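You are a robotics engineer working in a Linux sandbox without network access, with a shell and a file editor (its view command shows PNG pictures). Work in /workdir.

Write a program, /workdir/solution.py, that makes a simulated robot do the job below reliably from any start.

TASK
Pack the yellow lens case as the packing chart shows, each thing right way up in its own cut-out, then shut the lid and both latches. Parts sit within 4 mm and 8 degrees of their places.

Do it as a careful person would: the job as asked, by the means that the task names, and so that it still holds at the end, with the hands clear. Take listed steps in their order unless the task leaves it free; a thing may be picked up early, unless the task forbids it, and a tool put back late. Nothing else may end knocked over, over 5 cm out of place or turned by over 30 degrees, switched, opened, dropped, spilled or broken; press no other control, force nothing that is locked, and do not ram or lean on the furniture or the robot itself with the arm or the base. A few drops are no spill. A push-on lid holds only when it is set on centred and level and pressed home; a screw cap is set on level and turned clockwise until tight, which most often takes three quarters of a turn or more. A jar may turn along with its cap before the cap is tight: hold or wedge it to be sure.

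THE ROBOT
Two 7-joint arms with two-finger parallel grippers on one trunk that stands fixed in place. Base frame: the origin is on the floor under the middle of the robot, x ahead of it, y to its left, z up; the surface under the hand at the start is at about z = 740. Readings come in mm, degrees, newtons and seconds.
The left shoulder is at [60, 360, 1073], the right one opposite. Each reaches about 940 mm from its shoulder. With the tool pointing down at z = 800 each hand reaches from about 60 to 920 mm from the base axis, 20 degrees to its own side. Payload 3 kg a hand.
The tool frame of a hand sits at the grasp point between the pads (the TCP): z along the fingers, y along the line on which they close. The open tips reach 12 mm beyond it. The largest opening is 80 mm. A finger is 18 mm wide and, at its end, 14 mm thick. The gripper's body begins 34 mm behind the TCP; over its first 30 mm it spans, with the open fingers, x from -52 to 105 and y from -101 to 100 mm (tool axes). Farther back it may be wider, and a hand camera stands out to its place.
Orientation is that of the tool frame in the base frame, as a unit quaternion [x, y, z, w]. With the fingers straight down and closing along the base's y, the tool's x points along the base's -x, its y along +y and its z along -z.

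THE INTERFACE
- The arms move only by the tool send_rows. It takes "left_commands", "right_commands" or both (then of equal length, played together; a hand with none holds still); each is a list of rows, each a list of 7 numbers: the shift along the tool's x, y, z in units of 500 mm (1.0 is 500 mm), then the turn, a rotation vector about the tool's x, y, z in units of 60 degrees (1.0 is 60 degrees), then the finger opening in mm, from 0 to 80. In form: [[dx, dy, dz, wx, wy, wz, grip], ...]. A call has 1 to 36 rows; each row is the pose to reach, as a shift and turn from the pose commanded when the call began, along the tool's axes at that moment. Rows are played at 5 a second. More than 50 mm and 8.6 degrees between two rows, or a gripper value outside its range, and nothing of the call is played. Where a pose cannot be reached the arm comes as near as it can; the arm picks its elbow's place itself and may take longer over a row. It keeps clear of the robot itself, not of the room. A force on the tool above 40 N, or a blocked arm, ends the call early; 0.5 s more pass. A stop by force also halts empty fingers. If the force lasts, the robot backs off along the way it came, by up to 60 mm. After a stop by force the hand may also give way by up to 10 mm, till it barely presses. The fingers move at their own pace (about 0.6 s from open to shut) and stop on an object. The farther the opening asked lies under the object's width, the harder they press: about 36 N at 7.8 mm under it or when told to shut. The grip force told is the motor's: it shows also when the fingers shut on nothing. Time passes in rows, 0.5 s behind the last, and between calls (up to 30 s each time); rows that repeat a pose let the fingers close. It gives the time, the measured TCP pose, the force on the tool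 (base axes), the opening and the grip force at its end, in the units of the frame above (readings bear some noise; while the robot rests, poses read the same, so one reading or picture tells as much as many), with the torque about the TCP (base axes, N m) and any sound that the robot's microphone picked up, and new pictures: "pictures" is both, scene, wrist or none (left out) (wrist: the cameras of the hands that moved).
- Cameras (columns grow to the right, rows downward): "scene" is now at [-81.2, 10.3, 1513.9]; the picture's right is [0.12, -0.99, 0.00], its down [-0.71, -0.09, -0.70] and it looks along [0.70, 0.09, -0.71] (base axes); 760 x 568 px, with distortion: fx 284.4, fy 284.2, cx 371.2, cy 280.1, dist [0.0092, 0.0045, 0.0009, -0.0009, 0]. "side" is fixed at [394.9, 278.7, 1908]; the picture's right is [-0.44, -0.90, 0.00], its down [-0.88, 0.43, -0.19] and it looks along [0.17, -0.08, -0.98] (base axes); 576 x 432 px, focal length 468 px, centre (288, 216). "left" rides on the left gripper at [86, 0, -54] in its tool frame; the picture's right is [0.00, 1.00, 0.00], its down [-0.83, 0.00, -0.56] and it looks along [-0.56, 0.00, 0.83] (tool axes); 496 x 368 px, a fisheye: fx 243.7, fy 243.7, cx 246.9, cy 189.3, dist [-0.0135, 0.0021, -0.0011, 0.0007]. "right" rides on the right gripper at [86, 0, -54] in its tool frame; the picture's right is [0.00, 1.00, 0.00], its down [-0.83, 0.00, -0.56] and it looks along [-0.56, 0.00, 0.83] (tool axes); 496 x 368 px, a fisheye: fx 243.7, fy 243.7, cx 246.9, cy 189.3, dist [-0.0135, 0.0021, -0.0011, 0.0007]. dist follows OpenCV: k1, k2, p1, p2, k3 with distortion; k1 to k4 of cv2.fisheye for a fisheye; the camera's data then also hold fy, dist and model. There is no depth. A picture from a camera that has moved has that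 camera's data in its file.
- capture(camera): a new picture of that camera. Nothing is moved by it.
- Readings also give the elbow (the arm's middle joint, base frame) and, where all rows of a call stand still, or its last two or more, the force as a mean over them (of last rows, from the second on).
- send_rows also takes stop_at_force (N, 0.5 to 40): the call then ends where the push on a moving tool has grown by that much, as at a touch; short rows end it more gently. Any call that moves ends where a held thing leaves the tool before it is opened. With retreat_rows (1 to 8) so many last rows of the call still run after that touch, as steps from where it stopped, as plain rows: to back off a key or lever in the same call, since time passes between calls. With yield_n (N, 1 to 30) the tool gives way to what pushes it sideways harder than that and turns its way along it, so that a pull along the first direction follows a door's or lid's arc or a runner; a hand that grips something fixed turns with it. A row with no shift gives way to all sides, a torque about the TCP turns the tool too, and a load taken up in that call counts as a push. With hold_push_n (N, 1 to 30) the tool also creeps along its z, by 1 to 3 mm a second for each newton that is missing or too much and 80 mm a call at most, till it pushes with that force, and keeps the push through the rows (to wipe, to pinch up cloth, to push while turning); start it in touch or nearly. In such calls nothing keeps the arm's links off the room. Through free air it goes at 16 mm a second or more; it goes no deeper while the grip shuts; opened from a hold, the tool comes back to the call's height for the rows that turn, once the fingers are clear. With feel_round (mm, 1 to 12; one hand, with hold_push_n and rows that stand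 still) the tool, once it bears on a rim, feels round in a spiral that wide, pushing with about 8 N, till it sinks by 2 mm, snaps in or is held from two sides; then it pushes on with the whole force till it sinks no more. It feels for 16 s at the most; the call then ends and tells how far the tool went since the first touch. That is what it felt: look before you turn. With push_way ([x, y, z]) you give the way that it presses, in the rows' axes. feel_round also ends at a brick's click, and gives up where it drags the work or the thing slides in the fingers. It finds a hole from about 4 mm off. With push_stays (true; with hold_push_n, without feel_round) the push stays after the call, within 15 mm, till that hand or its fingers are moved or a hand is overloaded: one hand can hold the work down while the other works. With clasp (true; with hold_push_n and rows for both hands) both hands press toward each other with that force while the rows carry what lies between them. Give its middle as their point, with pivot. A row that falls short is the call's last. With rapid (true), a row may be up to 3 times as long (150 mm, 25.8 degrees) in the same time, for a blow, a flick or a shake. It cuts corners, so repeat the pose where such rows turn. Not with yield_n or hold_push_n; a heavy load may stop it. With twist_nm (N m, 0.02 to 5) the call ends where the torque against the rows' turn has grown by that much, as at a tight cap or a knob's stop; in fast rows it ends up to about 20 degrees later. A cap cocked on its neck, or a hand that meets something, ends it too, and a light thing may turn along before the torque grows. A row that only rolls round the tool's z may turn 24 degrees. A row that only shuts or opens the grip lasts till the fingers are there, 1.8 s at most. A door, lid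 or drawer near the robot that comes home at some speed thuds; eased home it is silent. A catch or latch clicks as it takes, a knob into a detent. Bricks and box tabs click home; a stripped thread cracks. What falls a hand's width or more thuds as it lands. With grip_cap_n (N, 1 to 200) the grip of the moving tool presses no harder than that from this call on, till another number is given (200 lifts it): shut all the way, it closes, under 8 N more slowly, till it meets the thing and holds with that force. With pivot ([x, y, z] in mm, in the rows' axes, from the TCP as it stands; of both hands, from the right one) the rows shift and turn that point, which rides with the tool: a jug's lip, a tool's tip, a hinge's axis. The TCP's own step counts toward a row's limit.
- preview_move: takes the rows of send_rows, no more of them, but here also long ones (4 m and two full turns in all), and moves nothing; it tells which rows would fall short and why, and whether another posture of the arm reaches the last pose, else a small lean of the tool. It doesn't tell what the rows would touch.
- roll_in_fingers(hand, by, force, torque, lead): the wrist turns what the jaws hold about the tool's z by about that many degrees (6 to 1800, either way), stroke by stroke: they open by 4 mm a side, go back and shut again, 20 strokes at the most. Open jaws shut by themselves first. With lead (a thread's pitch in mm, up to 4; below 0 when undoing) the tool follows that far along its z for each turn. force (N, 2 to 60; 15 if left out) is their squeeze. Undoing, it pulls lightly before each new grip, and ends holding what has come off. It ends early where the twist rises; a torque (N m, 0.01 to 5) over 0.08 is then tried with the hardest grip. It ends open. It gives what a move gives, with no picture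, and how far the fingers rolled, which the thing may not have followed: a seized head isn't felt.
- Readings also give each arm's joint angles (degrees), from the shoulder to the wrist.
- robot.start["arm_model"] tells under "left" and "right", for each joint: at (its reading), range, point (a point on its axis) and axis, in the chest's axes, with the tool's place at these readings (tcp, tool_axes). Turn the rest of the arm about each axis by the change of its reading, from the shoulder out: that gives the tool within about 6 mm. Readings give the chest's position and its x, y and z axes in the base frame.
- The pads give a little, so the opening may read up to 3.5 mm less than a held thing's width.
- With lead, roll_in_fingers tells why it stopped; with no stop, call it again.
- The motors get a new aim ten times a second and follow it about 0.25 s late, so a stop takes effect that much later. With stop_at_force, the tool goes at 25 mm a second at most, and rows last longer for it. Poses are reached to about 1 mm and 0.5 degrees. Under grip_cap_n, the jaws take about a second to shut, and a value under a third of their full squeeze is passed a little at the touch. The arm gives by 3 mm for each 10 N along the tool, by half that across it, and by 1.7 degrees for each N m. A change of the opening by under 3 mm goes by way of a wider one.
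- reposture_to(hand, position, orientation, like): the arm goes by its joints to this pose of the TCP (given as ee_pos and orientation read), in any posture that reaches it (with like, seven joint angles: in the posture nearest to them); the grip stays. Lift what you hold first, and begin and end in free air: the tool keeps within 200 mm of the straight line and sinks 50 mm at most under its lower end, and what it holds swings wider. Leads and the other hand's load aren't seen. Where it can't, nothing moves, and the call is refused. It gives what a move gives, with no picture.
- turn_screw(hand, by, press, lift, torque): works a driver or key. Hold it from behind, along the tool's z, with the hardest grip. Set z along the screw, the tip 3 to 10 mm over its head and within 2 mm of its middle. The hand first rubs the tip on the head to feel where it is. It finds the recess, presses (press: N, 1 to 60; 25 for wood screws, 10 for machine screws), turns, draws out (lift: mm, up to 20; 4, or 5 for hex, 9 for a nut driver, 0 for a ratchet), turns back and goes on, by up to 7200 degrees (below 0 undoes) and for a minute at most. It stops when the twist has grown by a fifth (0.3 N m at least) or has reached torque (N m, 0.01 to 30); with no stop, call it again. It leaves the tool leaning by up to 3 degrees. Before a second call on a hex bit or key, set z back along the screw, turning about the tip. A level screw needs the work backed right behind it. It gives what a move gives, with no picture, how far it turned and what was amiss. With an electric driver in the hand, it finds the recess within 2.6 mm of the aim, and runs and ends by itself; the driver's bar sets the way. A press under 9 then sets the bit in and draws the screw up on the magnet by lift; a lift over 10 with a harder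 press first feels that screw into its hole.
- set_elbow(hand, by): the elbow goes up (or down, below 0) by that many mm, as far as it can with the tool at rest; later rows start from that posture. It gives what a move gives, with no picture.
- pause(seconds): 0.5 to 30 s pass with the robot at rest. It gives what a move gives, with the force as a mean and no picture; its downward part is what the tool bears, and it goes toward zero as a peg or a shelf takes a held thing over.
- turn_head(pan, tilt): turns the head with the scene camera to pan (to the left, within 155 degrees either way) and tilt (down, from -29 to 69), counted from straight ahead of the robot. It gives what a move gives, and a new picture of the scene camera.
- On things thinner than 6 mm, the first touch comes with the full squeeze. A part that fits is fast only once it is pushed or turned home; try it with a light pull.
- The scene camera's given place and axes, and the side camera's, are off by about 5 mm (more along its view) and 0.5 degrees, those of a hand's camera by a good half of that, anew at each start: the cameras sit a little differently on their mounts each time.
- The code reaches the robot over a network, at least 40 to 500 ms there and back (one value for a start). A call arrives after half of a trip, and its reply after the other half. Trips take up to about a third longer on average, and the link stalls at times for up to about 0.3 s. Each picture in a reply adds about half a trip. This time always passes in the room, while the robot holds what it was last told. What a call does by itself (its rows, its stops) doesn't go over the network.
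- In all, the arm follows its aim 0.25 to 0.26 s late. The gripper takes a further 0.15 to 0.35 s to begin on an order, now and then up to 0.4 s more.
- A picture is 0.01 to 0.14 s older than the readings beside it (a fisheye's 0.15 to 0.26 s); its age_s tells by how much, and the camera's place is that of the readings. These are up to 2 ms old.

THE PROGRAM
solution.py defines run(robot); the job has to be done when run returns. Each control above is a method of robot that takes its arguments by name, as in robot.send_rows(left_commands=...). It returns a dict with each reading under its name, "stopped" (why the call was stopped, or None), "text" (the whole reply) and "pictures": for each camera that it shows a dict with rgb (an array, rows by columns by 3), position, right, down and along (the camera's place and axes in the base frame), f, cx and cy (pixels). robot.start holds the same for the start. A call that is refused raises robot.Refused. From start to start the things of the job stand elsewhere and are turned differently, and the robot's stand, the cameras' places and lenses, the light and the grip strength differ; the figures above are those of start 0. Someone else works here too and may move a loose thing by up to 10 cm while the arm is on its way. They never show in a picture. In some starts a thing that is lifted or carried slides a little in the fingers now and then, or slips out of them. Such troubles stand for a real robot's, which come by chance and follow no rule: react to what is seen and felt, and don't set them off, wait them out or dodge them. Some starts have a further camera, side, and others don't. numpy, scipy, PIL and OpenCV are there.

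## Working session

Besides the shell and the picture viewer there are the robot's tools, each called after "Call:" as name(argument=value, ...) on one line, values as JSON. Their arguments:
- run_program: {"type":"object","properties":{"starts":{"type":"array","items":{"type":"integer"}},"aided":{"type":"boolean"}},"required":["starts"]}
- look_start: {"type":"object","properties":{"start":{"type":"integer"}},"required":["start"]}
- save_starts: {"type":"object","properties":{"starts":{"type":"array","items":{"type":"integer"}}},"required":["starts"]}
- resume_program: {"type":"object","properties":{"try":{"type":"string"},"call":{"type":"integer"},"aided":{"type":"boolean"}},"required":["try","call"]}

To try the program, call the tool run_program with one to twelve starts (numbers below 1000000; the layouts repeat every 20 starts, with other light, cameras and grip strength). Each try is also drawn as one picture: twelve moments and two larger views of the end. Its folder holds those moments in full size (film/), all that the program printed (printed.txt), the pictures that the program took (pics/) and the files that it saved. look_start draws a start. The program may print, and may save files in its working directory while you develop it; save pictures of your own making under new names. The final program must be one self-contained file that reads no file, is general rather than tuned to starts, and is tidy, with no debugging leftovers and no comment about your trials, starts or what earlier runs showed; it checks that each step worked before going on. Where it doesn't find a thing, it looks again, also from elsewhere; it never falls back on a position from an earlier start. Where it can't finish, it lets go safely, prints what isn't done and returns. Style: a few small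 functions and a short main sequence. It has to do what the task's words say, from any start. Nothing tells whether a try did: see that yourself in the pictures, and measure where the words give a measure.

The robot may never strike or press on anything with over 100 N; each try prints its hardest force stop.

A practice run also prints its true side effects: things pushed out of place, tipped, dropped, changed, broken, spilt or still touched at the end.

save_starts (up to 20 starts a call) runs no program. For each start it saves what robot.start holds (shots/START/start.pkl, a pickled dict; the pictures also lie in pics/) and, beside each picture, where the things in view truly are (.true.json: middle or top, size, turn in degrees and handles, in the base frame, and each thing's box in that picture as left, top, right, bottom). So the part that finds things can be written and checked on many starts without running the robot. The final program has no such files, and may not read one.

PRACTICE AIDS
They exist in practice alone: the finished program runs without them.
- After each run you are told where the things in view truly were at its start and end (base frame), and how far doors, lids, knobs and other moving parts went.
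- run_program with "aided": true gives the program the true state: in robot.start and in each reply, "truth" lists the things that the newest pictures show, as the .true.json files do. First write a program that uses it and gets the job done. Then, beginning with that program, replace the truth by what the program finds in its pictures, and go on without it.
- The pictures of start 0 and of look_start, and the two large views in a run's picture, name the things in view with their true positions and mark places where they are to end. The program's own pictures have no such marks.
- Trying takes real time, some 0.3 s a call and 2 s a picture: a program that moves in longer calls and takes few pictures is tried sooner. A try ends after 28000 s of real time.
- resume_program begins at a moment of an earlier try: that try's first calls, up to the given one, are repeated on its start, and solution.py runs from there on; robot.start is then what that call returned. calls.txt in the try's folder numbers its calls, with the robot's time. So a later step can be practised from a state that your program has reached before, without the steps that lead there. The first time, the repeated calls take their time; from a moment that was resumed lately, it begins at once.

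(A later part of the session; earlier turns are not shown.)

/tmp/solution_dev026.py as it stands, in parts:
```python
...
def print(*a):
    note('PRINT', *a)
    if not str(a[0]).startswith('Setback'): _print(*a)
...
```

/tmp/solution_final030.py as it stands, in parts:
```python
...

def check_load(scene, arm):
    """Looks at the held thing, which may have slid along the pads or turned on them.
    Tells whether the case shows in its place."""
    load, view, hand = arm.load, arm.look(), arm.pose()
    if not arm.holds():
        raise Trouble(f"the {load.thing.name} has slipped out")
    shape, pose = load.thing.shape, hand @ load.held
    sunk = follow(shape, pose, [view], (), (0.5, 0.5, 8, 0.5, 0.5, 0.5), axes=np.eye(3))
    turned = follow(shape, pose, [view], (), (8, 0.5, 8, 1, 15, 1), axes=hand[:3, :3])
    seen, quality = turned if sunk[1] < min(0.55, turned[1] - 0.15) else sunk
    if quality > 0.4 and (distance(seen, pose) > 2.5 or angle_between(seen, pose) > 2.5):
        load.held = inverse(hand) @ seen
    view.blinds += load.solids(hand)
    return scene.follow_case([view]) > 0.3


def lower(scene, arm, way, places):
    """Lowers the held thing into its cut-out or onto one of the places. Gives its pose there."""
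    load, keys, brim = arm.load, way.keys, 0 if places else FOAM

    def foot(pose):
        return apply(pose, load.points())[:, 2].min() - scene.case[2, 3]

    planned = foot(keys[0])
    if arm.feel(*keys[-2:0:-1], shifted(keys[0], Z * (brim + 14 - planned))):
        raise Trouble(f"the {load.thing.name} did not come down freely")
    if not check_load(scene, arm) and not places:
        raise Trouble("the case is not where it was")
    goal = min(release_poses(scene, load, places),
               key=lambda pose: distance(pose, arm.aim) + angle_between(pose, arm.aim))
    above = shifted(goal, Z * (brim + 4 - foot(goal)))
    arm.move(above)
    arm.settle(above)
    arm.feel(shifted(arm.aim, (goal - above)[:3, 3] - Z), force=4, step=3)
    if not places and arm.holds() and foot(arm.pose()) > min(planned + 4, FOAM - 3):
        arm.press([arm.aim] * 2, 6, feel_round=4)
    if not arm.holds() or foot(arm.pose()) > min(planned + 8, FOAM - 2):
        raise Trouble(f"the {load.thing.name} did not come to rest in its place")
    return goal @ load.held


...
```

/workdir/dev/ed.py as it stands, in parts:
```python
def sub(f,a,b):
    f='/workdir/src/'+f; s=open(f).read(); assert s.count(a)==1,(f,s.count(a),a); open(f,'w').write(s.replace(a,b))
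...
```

```bash
cd /workdir && python3 - <<'E'
import glob,re
rows=[]
for f in sorted(glob.glob('runs/*/notes.txt')):
    L=open(f).read().split('\n')
    for i,l in enumerate(L):
        m=re.match(r'#(\d+) \S+ held (.*?) (-?\d\.\d\d) \[(.*?)\] (.*) (-?\d\.\d\d) (-?\d\.\d\d)$',l)
        if m:
            s,t=float(m[6]),float(m[7])
            rows.append((f,l,s,t,L[i+1:i+4]))
print(len(rows))
import numpy as np
S=np.array([r[2] for r in rows]); print(np.percentile(S,[0,1,2,5,10,25,50]))
for f,l,s,t,nx in rows:
    if s<0.56:
        print(f.split('/')[1],l, '<<TURNED' if s<min(.55,t-.15) else '')
        for n in nx: print('        ',n[:150])
E
```

```text
1201
[0.   0.37 0.45 0.57 0.63 0.7  0.76]
015_start40 #197 415s held wide lens 0.45 [0.  0.1 1.3] [0.1 0.1 0. ] 0.45 0.54 
         #197 415s case 0.83 [0.9 0.6 0. ] [-0.   0.   0.2]
         #199 420s in 30.13 30.00 32.67 False
         #202 424s case 0.85 [1.1 0.3 0. ] [-0.   0.   0.2]
015_start47 #143 293s held lens brush 0.53 [ 0.2  0.4 -1.4] [-0.1  0.  -0.1] 0.53 0.55 
         #143 293s case 0.46 [-1.  -0.6  0. ] [-0.   0.  -0.6]
         #145 296s in 55.90 50.00 58 True
         #148 299s case 0.70 [-0.5 -0.5  0. ] [-0.   0.  -0.1]
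016_start49 #183 319s held wide lens 0.55 [-0.1 -0.1 -0.3] [ 0.  -0.1  0. ] 0.55 0.58 
         #183 319s case 0.91 [ 0.3  0.5 -0. ] [-0. -0. -0.]
         #186 323s in 39.31 30.00 32.88 True
         #187 341s felt 29.86 [ 3.7 -0.1]
016_start53 #252 477s held battery 0.74 [ 2.5 -0.5 -2.9] [-0.5 -5.7  0.6] 0.55 0.74 
         #252 477s case 0.73 [ 0. -0.  0.] [-0.  0.  0.]
         #254 480s in 36.46 32.00 35.11 True
         #255 487s felt 34.11 [-1.4  0.4]
017_start60 #2042 4806s held fisheye lens 0.37 [-0.   0.2  1.6] [ 0.  -0.  -0.1] 0.37 0.48 
         #2042 4806s case 0.00 [0. 0. 0.] [-0.   0.  -0.1]
         #2044 4809s in 0.48 0.03 6 False
         #2047 4813s stands 0.71
017_start60 #2327 5550s held wide lens 0.46 [-0.2  0.1  1.9] [0.1 0.1 0. ] 0.46 0.52 
         #2327 5550s case 0.61 [0.6 0.6 0. ] [-0.   0.   0.1]
         #2336 5566s case 0.74 [ 0.  -0.2  0. ] [-0.   0.  -0.1]
         #2339 5572s PRINT Setback: the wide lens did not come down freely.
017_start60 #2341 5573s held wide lens 0.46 [-0.1  0.   1.6] [0.1 0.1 0. ] 0.46 0.47 
         #2341 5573s case 0.57 [0.2 0.5 0. ] [-0.  0.  0.]
         #2350 5587s case 0.74 [-0.3 -0.3  0. ] [-0.   0.  -0.1]
         #2353 5592s PRINT Setback: the wide lens did not come down freely.
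017_start60 #2355 5594s held wide lens 0.46 [-0.2  0.4  1.6] [0.  0.1 0. ] 0.46 0.51 
         #2355 5594s case 0.64 [0.  0.5 0. ] [-0.   0.   0.1]
         #2364 5607s case 0.74 [-0.2 -0.2  0. ] [-0.  0. -0.]
         #2369 5622s held wide lens 0.58 [-0.1  0.2  1.1] [-0.2  0.  -0. ] 0.58 0.64
017_start61 #425 973s held air blower 0.45 [ 0.1 -0.1 -1. ] [ 0.  -0.  -0.1] 0.45 0.50 
         #425 973s case 0.00 [0. 0. 0.] [-0.  -0.   0.1]
         #427 977s in 0.52 0.06 6 False
         #430 981s stands 0.89
017_start61 #447 1022s held air blower 0.53 [-0.4 -0.5  1.8] [-0.1  0.1  0. ] 0.53 0.44 
         #447 1022s case 0.00 [0. 0. 0.] [-0.  -0.   0.1]
         #450 1027s in 1.54 0.01 6 True
         #453 1031s stands 0.73
017_start61 #595 1352s held portrait lens 0.56 [-0.5 -0.1 -5.3] [  0.  -14.6  -0.3] 0.29 0.56 <<TURNED
         #595 1352s case 0.00 [0. 0. 0.] [-0.  -0.   0.1]
         #600 1360s in -1.58 0.04 6 False
         #603 1364s stands 0.60
017_start70 #215 413s held wide lens 0.47 [ 0.4 -0.3  0.5] [0.  0.3 0. ] 0.47 0.50 
         #215 413s case 0.72 [ 0.8 -0.4 -0. ] [-0.   0.  -0.3]
         #218 416s in 47.36 30.00 31.60 True
         #219 420s felt 29.86 [ 0.1 -0.1]
018_start71 #498 955s held card holder 0.36 [0.  0.2 2.6] [ 0.  -0.  -0.1] 0.36 0.43 
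         #498 955s case 0.00 [0. 0. 0.] [-0.   0.  -0.1]
         #500 958s in 1.99 0.00 6 True
         #503 961s stands 0.86
018_start71 #701 1331s held portrait lens 0.51 [ 0.  -0.2 -0.3] [ 0.1 -0.1  0. ] 0.51 0.59 
         #701 1331s case 0.72 [ 0.3 -0.5  0. ] [-0.   0.  -0.1]
         #703 1336s in 16.26 16.00 19.29 False
         #706 1340s case 0.84 [ 0.2 -0.5  0. ] [-0.   0.  -0.2]
018_start72 #407 801s held portrait lens 0.39 [ 0.6  0.1 -2.5] [-0.2  0.2  0. ] 0.39 0.45 
         #407 801s case 0.72 [-1.2 -1.5  0. ] [-0.   0.  -0.5]
         #409 803s in 1.11 -0.00 6 True
         #412 807s stands 0.71
018_start72 #437 866s held filter wallet 0.25 [ 0.   0.  -4.3] [0. 0. 0.] 0.25 0.29 
         #437 866s case 0.67 [ 1.1 -2.3  0. ] [-0.   0.  -0.1]
         #450 885s case 0.87 [-0.   3.9  0. ] [-0.   0.  -0.1]
         #455 896s REFUSED reposture_to {'hand': 'left', 'position': [339.6229504897597, -160.88809017554578, 969.7630300644914], 'orientation': [0.92772632440
018_start72 #458 899s held filter wallet 0.27 [ 0.  0. -5.] [ 0. -0.  0.] 0.27 0.33 
         #458 899s case 0.60 [0.7 0.5 0. ] [-0.   0.   0.1]
         #469 916s case 0.89 [-0.3  0.   0. ] [-0.   0.  -0.2]
         #474 927s REFUSED reposture_to {'hand': 'left', 'position': [339.62049487540116, -160.4741968352759, 969.7630300644914], 'orientation': [0.92772676649
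018_start72 #477 929s held filter wallet 0.24 [ 0.   0.  -5.5] [ 0. -0.  0.] 0.24 0.32 
         #477 929s case 0.62 [ 1.4 -0.2 -0. ] [-0.  0. -0.]
         #488 946s case 0.85 [-0.1 -0.3  0. ] [-0.  0.  0.]
         #493 957s REFUSED reposture_to {'hand': 'left', 'position': [339.62049487540116, -160.4741968352759, 969.7630300644914], 'orientation': [0.92772676649
018_start74 #114 212s held air blower 0.23 [-0.2  0.  -0.6] [0. 0. 0.] 0.23 0.08 
         #114 212s case 0.67 [-1.  -0.4  0. ] [-0.  -0.   0.2]
         #116 214s in 2.31 0.00 6 True
         #119 218s stands 0.86
018_start75 #107 198s held air blower 0.42 [0.3 0.  0.5] [-0.1 -0.1  0. ] 0.42 0.48 
         #107 198s case 0.43 [-1.9  0.6  0. ] [-0.  -0.  -1.2]
         #110 202s in 54.18 10.00 24.89 True
         #111 208s felt 19.18 [-1.5 -0.5]
018_start75 #338 594s held battery 0.88 [-5.   4.7  0.7] [1.3 1.1 1.5] 0.45 0.88 <<TURNED
         #338 594s case 0.41 [-0.   1.2  0. ] [-0.  -0.   0.2]
         #340 596s in 0.66 0.00 6 True
         #343 600s stands 0.87
018_start77 #104 211s held air blower 0.54 [0.1 0.6 0.8] [-0.  0.  0.] 0.54 0.36 
         #104 211s case 0.00 [0. 0. 0.] [ 0.  -0.   0.1]
         #106 214s in 0.12 -0.02 6 True
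         #109 218s stands 0.88
018_start80 #138 272s held fisheye lens 0.63 [ 2.6 -0.3 -3.1] [-0.  -7.   0.1] 0.45 0.63 <<TURNED
         #138 272s case 0.00 [0. 0. 0.] [-0.  0. -0.]
         #140 274s in -0.97 0.04 6 False
         #143 277s stands 0.83
018_start80 #587 1100s held flash unit 0.75 [ 0.   3.  -1.3] [-0.6  0.1 -0.1] 0.54 0.75 <<TURNED
         #587 1100s case 0.75 [-1.1  0.3  0. ] [-0.   0.  -0.3]
         #589 1103s in 58.59 18.00 21.56 True
         #590 1110s felt 16.99 [-0.8  3.2]
018_start81 #134 241s held fisheye lens 0.67 [ 0.7 -0.2 -1.6] [-1.6  7.9 -0.1] 0.44 0.67 <<TURNED
         #134 241s case 0.33 [ 0.3  1.3 -0. ] [-0.  -0.  -0.2]
         #136 244s in 4.17 -0.00 6 True
         #139 247s stands 0.07
018_start81 #714 1243s held wide lens 0.02 [-0.  -0.1 -0.4] [ 0.  0. -0.] 0.02 0.09 
         #714 1243s case 0.49 [-0.1  0.5 -0. ] [-0. -0. -0.]
         #724 1257s case 0.91 [0.4 0.3 0. ] [-0.  -0.   0.1]
         #748 1298s case 0.94 [-0.2  0.3 -0. ] [-0. -0.  0.]
019_start85 #237 476s held portrait lens 0.67 [ 1.  -0.4  1.4] [-0.1 -6.   0.3] 0.44 0.67 <<TURNED
         #237 476s case 0.00 [0. 0. 0.] [-0.   0.   0.6]
         #239 478s in 1.18 0.05 -1.01 True
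         #242 482s stands 0.53
019_start85 #600 1181s held battery 0.44 [0.2 0.3 0.5] [-0.1  0.1 -0. ] 0.44 0.42 
         #600 1181s case 0.44 [-2.1  8.3  0. ] [-0.   0.   0.4]
         #602 1184s in 0.48 0.00 -0.14 True
         #605 1187s stands 0.84
019_start87 #380 782s held lens brush 0.77 [0.8 0.9 0.7] [ 2.7 -3.2 -0. ] 0.50 0.77 <<TURNED
         #380 782s case 0.66 [ 0.7 -0.6  0. ] [-0.  -0.   0.2]
         #383 785s in 1.11 -0.00 -0.70 True
         #386 789s stands 0.83
019_start87 #699 1410s held flash unit 0.55 [-0.3  0.   1.6] [-0.1 -0.2 -0. ] 0.55 0.64 
         #699 1410s case 0.76 [-0.1  1.2  0. ] [-0.  -0.   0.6]
         #701 1416s in 17.92 18.00 18.18 True
         #704 1419s case 0.81 [-0.6  0.6  0. ] [-0.  -0.   0.4]
019_start90 #294 578s held wide lens 0.51 [0.2 0.4 1.7] [-0.2  0.1 -0. ] 0.51 0.58 
         #294 578s case 0.86 [-0.8  0.4  0. ] [-0.  -0.  -0.7]
         #297 583s in 30.15 30.00 28.37 False
         #300 587s case 0.88 [-0.5  1.   0. ] [-0.  -0.  -0.4]
019_start90 #559 1060s held portrait lens 0.69 [ 0.6 -1.1  2.1] [ 0.2 -0.   0.6] 0.53 0.69 <<TURNED
         #559 1060s case 0.59 [ 0.   0.5 -0. ] [-0.  -0.  -0.5]
         #561 1062s in 0.21 0.05 -0.27 True
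         #564 1066s stands 0.75
019_start90 #580 1094s held portrait lens 0.56 [0.4 0.9 1. ] [-2.2  1.2  0. ] 0.38 0.56 <<TURNED
         #580 1094s case 0.68 [-1.   0.2  0. ] [-0.  -0.  -0.6]
         #585 1099s in 0.54 -0.00 -0.86 True
         #588 1102s stands 0.00
019_start90 #632 1197s held portrait lens 0.54 [-0.1  0.   0.8] [-0.1 -0.2 -0. ] 0.54 0.65 
         #632 1197s case 0.46 [0.5 2.3 0. ] [-0.  -0.  -0.4]
         #634 1201s in 47.22 16.00 16.57 True
         #635 1212s felt 16.02 [ 1.  -0.6]
019_start92 #148 336s held portrait lens 0.51 [-0.3 -0.5 -1. ] [-0.1  0.   0.1] 0.51 0.61 
         #148 336s case 0.00 [0. 0. 0.] [-0.  -0.   0.1]
         #151 340s in 2.13 0.05 0.50 True
         #154 344s stands 0.69
019_start93 #538 988s held battery 0.46 [-0.  -0.1 -2.2] [ 0.  -0.1 -0. ] 0.46 0.52 
         #538 988s case 0.00 [0. 0. 0.] [0.  0.  0.1]
         #540 990s in 5.06 -0.00 -0.13 True
         #543 994s stands 0.83
019_start94 #639 1219s held portrait lens 0.32 [-6.1  1.5 -4.1] [ 1.4  4.3 -0. ] 0.13 0.32 <<TURNED
         #639 1219s case 0.00 [0. 0. 0.] [ 0.   0.  -0.3]
         #642 1222s in 1.65 0.00 0.96 True
         #645 1225s stands 0.39
020_start95 #126 248s held lens brush 0.47 [-0.4  0.1 -0.2] [-0.1 -0.1  0. ] 0.47 0.55 
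         #126 248s case 0.56 [-1.4 -0.7  0. ] [-0.   0.  -0.4]
         #128 250s in 55.37 50.00 58.78 True
         #131 253s case 0.76 [0.6 0.  0. ] [-0.   0.  -0.1]
021_start114 #235 492s held portrait lens 0.00 [0. 0. 0.] [-0.  0.  0.] 0.00 0.06 
         #235 492s case 0.63 [-0.3 -1.2 -0. ] [-0.   0.   0.4]
         #238 498s in 45.45 16.00 25.55 True
         #239 502s felt 27.95 [-4.9 -2.8]
021_start114 #339 751s held portrait lens 0.42 [ 0.  -0.   0.3] [0. 0. 0.] 0.42 0.43 
         #339 751s case 0.00 [0. 0. 0.] [-0.   0.   0.4]
         #343 757s in -0.11 0.05 0.29 True
         #346 761s stands 0.71
021_start114 #482 1069s held wide lens 0.23 [-0.  -0.  -6.6] [ 0.  0. -0.] 0.23 0.27 
         #482 1069s case 0.00 [0.  1.4 0. ] [-0.   0.   0.2]
         #486 1075s in 3.51 -0.00 0.38 True
         #489 1079s stands 0.78
021_start118 #582 1320s held filter wallet 0.31 [-0.   0.  -1.2] [-0. -0. -0.] 0.31 0.36 
         #582 1320s case 0.69 [ 0.7  1.1 -0. ] [ 0.  -0.   0.1]
         #584 1323s in 0.81 0.00 -0.23 True
         #587 1328s stands 0.94
022_start122 #192 414s held portrait lens 0.39 [-0.1  0.1 -0.7] [-0.1 -0.  -0.1] 0.39 0.44 
         #192 414s case 0.00 [0. 0. 0.] [ 0.   0.  -0.1]
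         #194 417s in -0.22 0.06 0.98 True
         #197 421s stands 0.64
022_start122 #214 451s held portrait lens 0.44 [ 0.   0.1 -0. ] [-0.1  0.  -0. ] 0.44 0.43 
         #214 451s case 0.81 [-0.6  0.4  0. ] [ 0.   0.  -0.1]
         #219 456s in 63.71 16.00 24.78 True
         #220 474s felt 64.35 [2.6 0.1]
022_start122 #222 475s held portrait lens 0.44 [-1.2 -1.3  1.9] [ 1.6 -1.3  0. ] 0.07 0.44 <<TURNED
         #222 475s case 0.73 [-0.5  0.5  0. ] [ 0.   0.  -0.2]
         #235 494s case 0.88 [ 0.1 -0.1  0. ] [ 0.   0.  -0.1]
         #241 506s held portrait lens 0.48 [-0.2 -0.2 -0.7] [ 0.1 -0.1 -0. ] 0.48 0.48
022_start122 #241 506s held portrait lens 0.48 [-0.2 -0.2 -0.7] [ 0.1 -0.1 -0. ] 0.48 0.48 
         #241 506s case 0.92 [0.5 1.2 0. ] [ 0.   0.  -0.1]
         #246 512s in 2.51 0.00 0.00 True
         #249 515s stands 0.17
026_start138 #322 556s held wide lens 0.75 [-3.1 -0.6  1. ] [-0.3  0.2  0. ] 0.54 0.75 <<TURNED
         #322 556s case 0.48 [-0. -1. -0.] [-0. -0.  0.]
         #324 561s in 30.83 30.00 29.21 False
         #327 565s case 0.66 [ 2.2 -1.3  0. ] [-0.  -0.  -0.1]
026_start139 #367 795s held lens brush 0.52 [-0.3  0.2  0.7] [-0. -0.  0.] 0.52 0.51 
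         #367 795s case 0.65 [-1.2  0.   0. ] [ 0.  -0.   0.2]
         #369 799s in 54.88 50.00 58.55 True
         #372 802s case 0.82 [-1.  -1.2  0. ] [ 0.  -0.   0.3]
026_start144 #247 505s held battery 0.87 [-2.6 -0.5  4.6] [ 0.2 -1.8  0.2] 0.53 0.87 <<TURNED
         #247 505s case 0.66 [0.1 0.3 0. ] [-0.  -0.   0.1]
         #249 508s in 64.36 32.00 32.20 True
         #250 513s felt 37.04 [-1.7  0. ]
031_start199 #227 423s held flash unit 0.54 [-0.3 -0.   0.2] [ 0.  -0.2  0. ] 0.54 0.63 
         #227 423s case 0.81 [0.3 0.7 0. ] [-0.  -0.   0.6]
         #229 428s in 17.88 18.00 17.35 True
         #232 432s case 0.84 [ 0.2  0.2 -0. ] [-0.  -0.   0.3]
```

```bash
cd /workdir && python3 - <<'E'
exec(open('/workdir/dev/ed.py').read())
sub(T,'''def check_load(scene, arm):
    """Looks at the held thing, which may have slid along the pads or turned on them.
    Tells whether the case shows in its place."""
''','''def check_load(scene, arm, over_foam=True):
    """Looks at the held thing, which may have slid along the pads or turned on them. Against the dark foam it shows
    less well, so a turn needs more proof there. Tells whether the case shows in its place."""
''')
sub(T,"min(0.55, turned[1] - 0.15)","min(0.4 if over_foam else 0.55, turned[1] - 0.15)")
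sub(T,"if not check_load(scene, arm) and not places:","if not check_load(scene, arm, over_foam=not places) and not places:")
E
cat src/1_geometry.py src/2_models.py
```

```text
"""Packs the yellow lens case as its chart shows, then shuts the lid and both latches.

Lengths are in mm, angles in degrees, poses are 4 x 4 matrices in the base frame. The case's own
frame has its origin on the table under the middle of the body, x toward the hinge and z up.
"""
import itertools
from contextlib import suppress
from dataclasses import dataclass, field
from functools import partial

import cv2
import numpy as np
from scipy.ndimage import map_coordinates
from scipy.spatial import cKDTree
from scipy.spatial.transform import Rotation

# ---------------------------------------------------------------------------------- geometry

X, Y, Z = np.eye(3)


def frame(at=(0, 0, 0), turn=(0, 0, 0)):
    pose = np.eye(4)
    pose[:3, :3] = cv2.Rodrigues(np.radians(np.array(turn, float)))[0]
    pose[:3, 3] = at
    return pose


def inverse(pose):
    return np.linalg.inv(pose)


def apply(pose, points):
    return points @ np.swapaxes(pose[..., :3, :3], -1, -2) + (pose[:3, 3] if pose.ndim == 2 else pose[:, None, :3, 3])


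def unit(v):
    return v / (np.linalg.norm(v, axis=-1, keepdims=True) + 1e-9)


def turn_of(pose):
    return Rotation.from_matrix(pose[:3, :3]).as_rotvec(degrees=True)


def shifted(pose, by):
    return frame(by) @ pose


def distance(a, b):
    return np.linalg.norm(a[:3, 3] - b[:3, 3])


def angle_between(a, b):
    return np.linalg.norm(turn_of(inverse(a) @ b))


def dot(a, b):
    return (a * b).sum(-1, keepdims=True)


def nudged(pose, change, axes):
    """The pose, shifted and turned about its own origin along the given axes."""
    moved = frame(turn=axes @ change[3:6]) @ pose
    moved[:3, 3] = pose[:3, 3] + axes @ change[:3]
    return moved


def box_points(low, high, step):
    """Points all over the surface of a box."""
    ticks = [np.linspace(a, b, int(np.ceil((b - a) / step)) + 1) for a, b in zip(low, high)]
    grid = np.stack(np.meshgrid(*ticks), -1).reshape(-1, 3)
    return grid[((grid == low) | (grid == high)).any(1)]


class Solids:
    """Boxes and cylinders, each given as (pose, half sizes, is it round about its z)."""

    def __init__(self, solids):
        self.into = inverse(np.array([s[0] for s in solids]))
        self.half = np.array([s[1] for s in solids], float)
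        self.round = [s[2] for s in solids]

    def gaps(self, points, radii=0.0):
        """The gap between each solid (rows) and the nearest ball of each set of balls (columns)."""
        gaps = []
        for into, half, is_round in zip(self.into, self.half, self.round):
            x, y, z = np.abs(into[:3, :3] @ points.reshape(-1, 3).T + into[:3, 3:])
            sideways = [np.hypot(x, y) - half[0]] if is_round else [x - half[0], y - half[1]]
            out = np.array([*sideways, z - half[2]])
            gap = np.sqrt((np.maximum(out, 0)**2).sum(0)) + np.minimum(out.max(0), 0)
            gaps.append((gap.reshape(points.shape[:-1]) - radii).min(-1))
        return np.array(gaps)

    def hide(self, points, eye):
        """Which points lie behind a solid as seen from the eye."""
        rays = (points - eye).T
        ways, hidden = rays / np.sqrt((rays**2).sum(0)), np.zeros(len(points), bool)
        for into, half in zip(self.into, self.half):
            start = apply(into, eye)
            cone = start @ start - half @ half
            near = np.flatnonzero(-start @ into[:3, :3] @ ways > (np.sqrt(cone) if cone > 0 else -np.inf))
            if len(near):
                ray = into[:3, :3] @ rays[:, near] + 1e-9
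                a, b = (-half - start)[:, None] / ray, (half - start)[:, None] / ray
                enter, leave = np.minimum(a, b).max(0), np.maximum(a, b).min(0)
                hidden[near] |= (enter < leave) & (enter > 0) & (enter < 0.99)
        return hidden


def block(pose, low, high):
    return pose @ frame(np.add(low, high) / 2), np.subtract(high, low) / 2, False


# ------------------------------------------------------------------------ what things look like

PALE, DARK, RED, ORANGE, YELLOW, GREEN, TEAL, BLUE, PURPLE = (1 << k for k in range(9))
CUT_OUT, GLOSSY = 0, DARK | YELLOW | ORANGE
# Each colour's hues end at this angle, and it counts as plain below this saturation.
HUES = ((13, RED, 0.24), (33, ORANGE, 0.38), (70, YELLOW, 0.38), (150, GREEN, 0.19),
        (192, TEAL, 0.24), (250, BLUE, 0.28), (330, PURPLE, 0.19), (361, RED, 0.24))
OUTWARD = np.array(list(itertools.product((-1, 1), repeat=3)))


@dataclass
class Shape:
    """Coloured skin points (point, normal, colours), edges (point, tangent, normal, colours on
    the left) and the corners of the convex hull, all about the middle of the shape."""
    size: np.ndarray
    skin: np.ndarray
    edges: np.ndarray = field(default_factory=lambda: np.zeros((0, 10)))
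    hull: np.ndarray = None
    round: bool = False
    lettering: np.ndarray = None
    on_dark: object = None

    def __post_init__(self):
        self.size = np.array(self.size, float)
        self.tree = cKDTree(self.skin[:, :3])
        self.parts = [(np.zeros(3), self.size / 2)]
        self.spins = np.array([frame(turn=Z * a) for a in range(0, 360, 15 if self.round else 180)])
        self.surface = self.skin[:, :3] if self.hull is None else np.vstack([self.skin[::3, :3], self.hull[::3]])
        self.core = self.surface[(self.surface @ OUTWARD.T).argmax(0)] * (1 - 18 / self.size.clip(18))

    def solids(self, pose, margin=0):
        return [(pose @ frame(middle), np.add(half, margin), self.round) for middle, half in self.parts]

    def yaws(self, face, step):
        """The turns about the vertical that give different poses with this face's turn."""
        return range(0, 360 if abs(face[2, 2]) < 0.9 else 1 if self.round else 180, step)

    def resting(self, face):
        """The pose on level ground with this face's turn."""
        return frame(Z * (np.abs(face[2, :3]) @ self.size) / 2) @ face


def rows_of(*columns):
    """Stacks per-point columns and constants into one array."""
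    count = len(columns[0])
    return np.hstack([np.broadcast_to(c, (count, np.shape(c)[-1] if np.ndim(c) else 1)) for c in columns])


def spokes(count, phase=0.5):
    angle = (np.arange(count) + phase) * 2 * np.pi / count
    return np.c_[np.cos(angle), np.sin(angle), 0 * angle]


def loop(middle, size, corner=2.0):
    """Points and counter-clockwise tangents on a level circle or rectangle."""
    if len(size) == 1:
        out = spokes(int(size[0]))
        return middle + out * size[0] / 2, np.cross(Z, out)
    points, tangents = [], []
    for out, depth, length in ((X, *size), (-X, *size), (Y, *size[::-1]), (-Y, *size[::-1])):
        along = np.linspace(-1, 1, int(length / 3))[:, None] * (length / 2 - corner)
        points.append(middle + out * depth / 2 + along * np.cross(Z, out))
        tangents.append(np.cross(Z, out) + 0 * along)
    return np.vstack(points), np.vstack(tangents)


def patch(middle, size, colours, step):
    """Skin points on a level circle or rectangle."""
    ticks = [((np.arange(n) + 0.5) / n - 0.5) * s for s in (size[0], size[-1]) for n in [max(2, round(s / step))]]
    points = np.stack(np.meshgrid(*ticks, [0.0]), -1).reshape(-1, 3)
    if len(size) == 1:
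        points = points[np.linalg.norm(points, axis=1) < size[0] / 2 - 1]
    return rows_of(points + middle, Z, colours)


def placed(pose, skin):
    return np.c_[apply(pose, skin[:, :3]), skin[:, 3:6] @ pose[:3, :3].T, skin[:, 6]]


FACES = [frame(turn=t) for t in ((0, 0, 0), (0, 90, 0), (0, 180, 0), (90, 0, 0), (0, -90, 0), (-90, 0, 0))]
UPRIGHT, ON_EDGE, UPSIDE_DOWN, FLAT = FACES[:4]


def brick(size, colours, corner, step=7):
    """A box with rounded edges."""
    skin = []
    for face in FACES:
        a, b, c = np.abs(face[:3, :3].T @ size)
        skin.append(placed(face, patch(Z * c / 2, (a - 2, b - 2), colours, step)))
    bulge = unit(np.array(list(itertools.product((0, 0.5, 1), repeat=3))[1:])) * corner
    hull = OUTWARD[:, None] * (np.array(size) / 2 - corner + bulge)
    return Shape(size, np.vstack(skin), hull=hull.reshape(-1, 3))


def lettered(shape, *marks):
    """Adds pale marks, each given as (face, middle, size), and their twins on the opposite side."""
    front = np.vstack([placed(frame(middle) @ face, patch(0 * Z, size, PALE, 1.5)) for face, middle, size in marks])
    shape.lettering = np.vstack([placed(spin, front) for spin in shape.spins])
    return shape


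def lathe(height, profile, hull_from=0):
    """A round thing from its profile: (radius, height, colours up to the next point), from the top."""
    skin, edges, hull = [], [np.zeros((0, 10))], []
    for k, ((r0, z0, colours), (r1, z1, below)) in enumerate(zip(profile, profile[1:])):
        def ring(part, count):
            out = spokes(count)
            return (out * (r0 + part * (r1 - r0)) + Z * (z0 + part * (z1 - z0) - height / 2),
                    unit(out * (z0 - z1) + Z * (r1 - r0)))
        rings = max(1, round(np.hypot(r1 - r0, z1 - z0) / 6))
        for part in (np.arange(rings) + 0.5) / rings:
            skin.append(rows_of(*ring(part, 4 + int((r0 + r1) / 2.5)), colours))
        points, normals = ring(1, 48)
        if k >= hull_from:
            hull.append(points)
        if not colours & below and (k == 0 or r0 == r1):
            way = -1 if colours == PALE else 1
            edges.append(rows_of(points, way * np.cross(Z, spokes(48)), normals, colours if way > 0 else below))
    width = 2 * max(p[0] for p in profile)
    return Shape((width, width, height), np.vstack(skin), np.vstack(edges), np.vstack(hull), True)


def portrait_lens(ring, band):
    """Its grey parts show dark against the table and pale against the foam."""
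    return lathe(76, [(0, 76, GLOSSY), (18, 76, PALE), (23, 76, DARK | PALE), (25, 74, DARK | PALE), (25, 70, PALE),
                      (25, 54, ring), (25, 20, band), (23.5, 9, DARK | PALE), (20.5, 9, DARK), (20.5, 0, DARK),
                      (0, 0, DARK)])


def flash_unit():
    shape = brick((56, 34, 74), DARK, 3)
    x, y, z = shape.skin[:, :3].T
    shape.skin[(z > 10) & (np.abs(y) > 16), 6] = DARK | PALE
    shape.skin[z > 36.5, 6] = np.where((np.abs(x) < 22) & (np.abs(y) < 13), PALE, DARK)[z > 36.5]
    shape.edges = rows_of(*loop(Z * 37.2, (44.8, 27.2)), Z, PALE)
    return shape


WIDE = lathe(60, [(0, 60, GLOSSY | PALE), (20.2, 60, RED), (26, 60, RED | DARK), (27.6, 59, RED | DARK),
                  (28, 55.5, RED), (28, 41, DARK), (28, 16, DARK), (26.5, 8, DARK), (22.5, 0, DARK), (0, 0, DARK)])
PORTRAIT = portrait_lens(DARK, DARK | PALE)
PORTRAIT.on_dark = portrait_lens(DARK | PALE, PALE)
FISHEYE = lathe(50, [(0, 50, GLOSSY | PALE), (16.2, 50, BLUE), (21, 50, BLUE), (22.5, 48, BLUE),
                     (22.5, 24, BLUE | DARK), (22.5, 14, BLUE), (21.3, 7, DARK), (18, 0, DARK), (0, 0, DARK)])
BLOWER = lathe(86, [(0, 86, DARK), (2, 86, DARK), (5, 64, TEAL), (11, 62, TEAL), (17, 57, TEAL), (20, 51, TEAL),
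                    (21, 44, TEAL), (21, 20, TEAL), (20, 11, TEAL), (17, 4, TEAL), (13, 0, TEAL), (0, 0, TEAL)], 1)
BLOWER.parts = [(Z * -15, (21, 21, 28)), (Z * 28, (8, 8, 15))]
FLASH = flash_unit()
BATTERY = lettered(brick((38, 20, 54), ORANGE, 2.5), (FLAT, (0, -10, 10), (26, 9)))
WALLET = lettered(brick((58, 18, 58), RED, 3), (FLAT, (0, -9, 12), (44, 8)))
CARDS = lettered(brick((70, 14, 46), GREEN, 3), (FLAT, (0, -7, 10), (40, 9)))
BRUSH = lettered(brick((96, 16, 22), PURPLE, 4), (UPRIGHT, (27.5, 0, 11), (8, 10)),
                 (FLAT, (27.5, -7.5, 8), (8, 3)), (FLAT, (-27.5, -7.5, 8), (8, 3)))

# The chart, in the order of packing: name, shape, telling colour, the middle of its cut-out's floor
# and its turn in the case's frame, and the height above its foot at which the pads take it.
CHART = (("air blower", BLOWER, TEAL, (46, -105, 10), 0, 58),
         ("fisheye lens", FISHEYE, BLUE, (46, -48, 36), 0, 46),
         ("portrait lens", PORTRAIT, DARK, (46, 18, 16), 0, 70),
         ("wide lens", WIDE, RED, (46, 94, 30), 0, 53),
         ("lens brush", BRUSH, PURPLE, (-70, 6, 50), 90, 21),
         ("card holder", CARDS, GREEN, (-62, -86, 38), 90, 41),
         ("filter wallet", WALLET, RED, (-14, -80, 28), 90, 52),
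         ("battery", BATTERY, ORANGE, (-20, 34, 32), 0, 48),
         ("battery", BATTERY, ORANGE, (-20, -8, 32), 0, 48),
         ("flash unit", FLASH, DARK, (-40, 92, 18), 90, 66))
FOAM, RIM, LID_TOP = 60, 64, 108
HINGE, TAB, LID_OPEN = (100, 0, 64), np.array([-112, 0, 80]), 100
LATCH_PIVOTS, LATCH_OPEN = {"left": (-101, 85, 30), "right": (-101, -85, 30)}, 70


def cut_out_size(shape, turn):
    return shape.size[:1] + 2 if shape.round else shape.size[[1, 0] if turn else [0, 1]] + 2


def lid_frame(angle):
    """Carries points of the shut lid to where they are at this opening, in the case's frame."""
    return frame(HINGE, Y * angle) @ frame(np.negative(HINGE))


def latch_frame(side, angle):
    return frame(LATCH_PIVOTS[side], -Y * angle)


def open_case():
    body = placed(frame(Z * 32), brick((190, 280, 64), YELLOW, 8, 20).skin)
    lid = placed(frame(Z * 86), brick((190, 280, 44), YELLOW, 8, 20).skin)
    body[body[:, 5] > 0.5, 6] = DARK | BLUE
    rim = loop(Z * RIM, (185, 275))[0][::3]
    lining = patch(Z * 98, (160, 250), DARK, 20) * (1, 1, 1, 1, 1, -1, 1)
    lid = np.vstack([lid[lid[:, 5] > -0.5], lining, rows_of(rim, -Z, YELLOW)])
    points, tangents = loop(Z * FOAM, (179, 269), 10)
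    inward = np.cross(Z, tangents)
    edges = [rows_of(points, -tangents, inward + 0.05 * Z, YELLOW)[::2],
             rows_of(points + 3 * Z, -tangents, -inward + 0.05 * Z, YELLOW)[::2]]
    for _, shape, _, (x, y, _), turn, _ in CHART:
        edges.append(rows_of(*loop(np.array([x, y, FOAM]), cut_out_size(shape, turn)), Z, CUT_OUT))
    skin = np.vstack([body, rows_of(rim, Z, YELLOW), placed(lid_frame(LID_OPEN), lid)])
    return Shape((190, 280, 64), skin, np.vstack(edges))


def shut_case():
    box = brick((190, 280, LID_TOP), YELLOW, 8, 20)
    return Shape(box.size, placed(frame(Z * LID_TOP / 2), box.skin), hull=box.hull + Z * LID_TOP / 2)


def chart_print(scale=1.325):
    marks = [(np.array([x, y, 0]) * scale, (cut_out_size(shape, turn) - 2) * scale, colour)
             for _, shape, colour, (x, y, _), turn, _ in CHART if colour != DARK and shape is not WIDE]
    return Shape((310, 420, 0), np.vstack([patch(*mark, 8) for mark in marks]),
                 np.vstack([rows_of(*loop(middle, size), Z, colour) for middle, size, colour in marks]))


CASE, SHUT_CASE, LATCH = open_case(), shut_case(), brick((6, 30, 44), DARK, 1)
BOARD, BOARD_REST = chart_print(), frame(Z * 127.5, Y * -60)
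```

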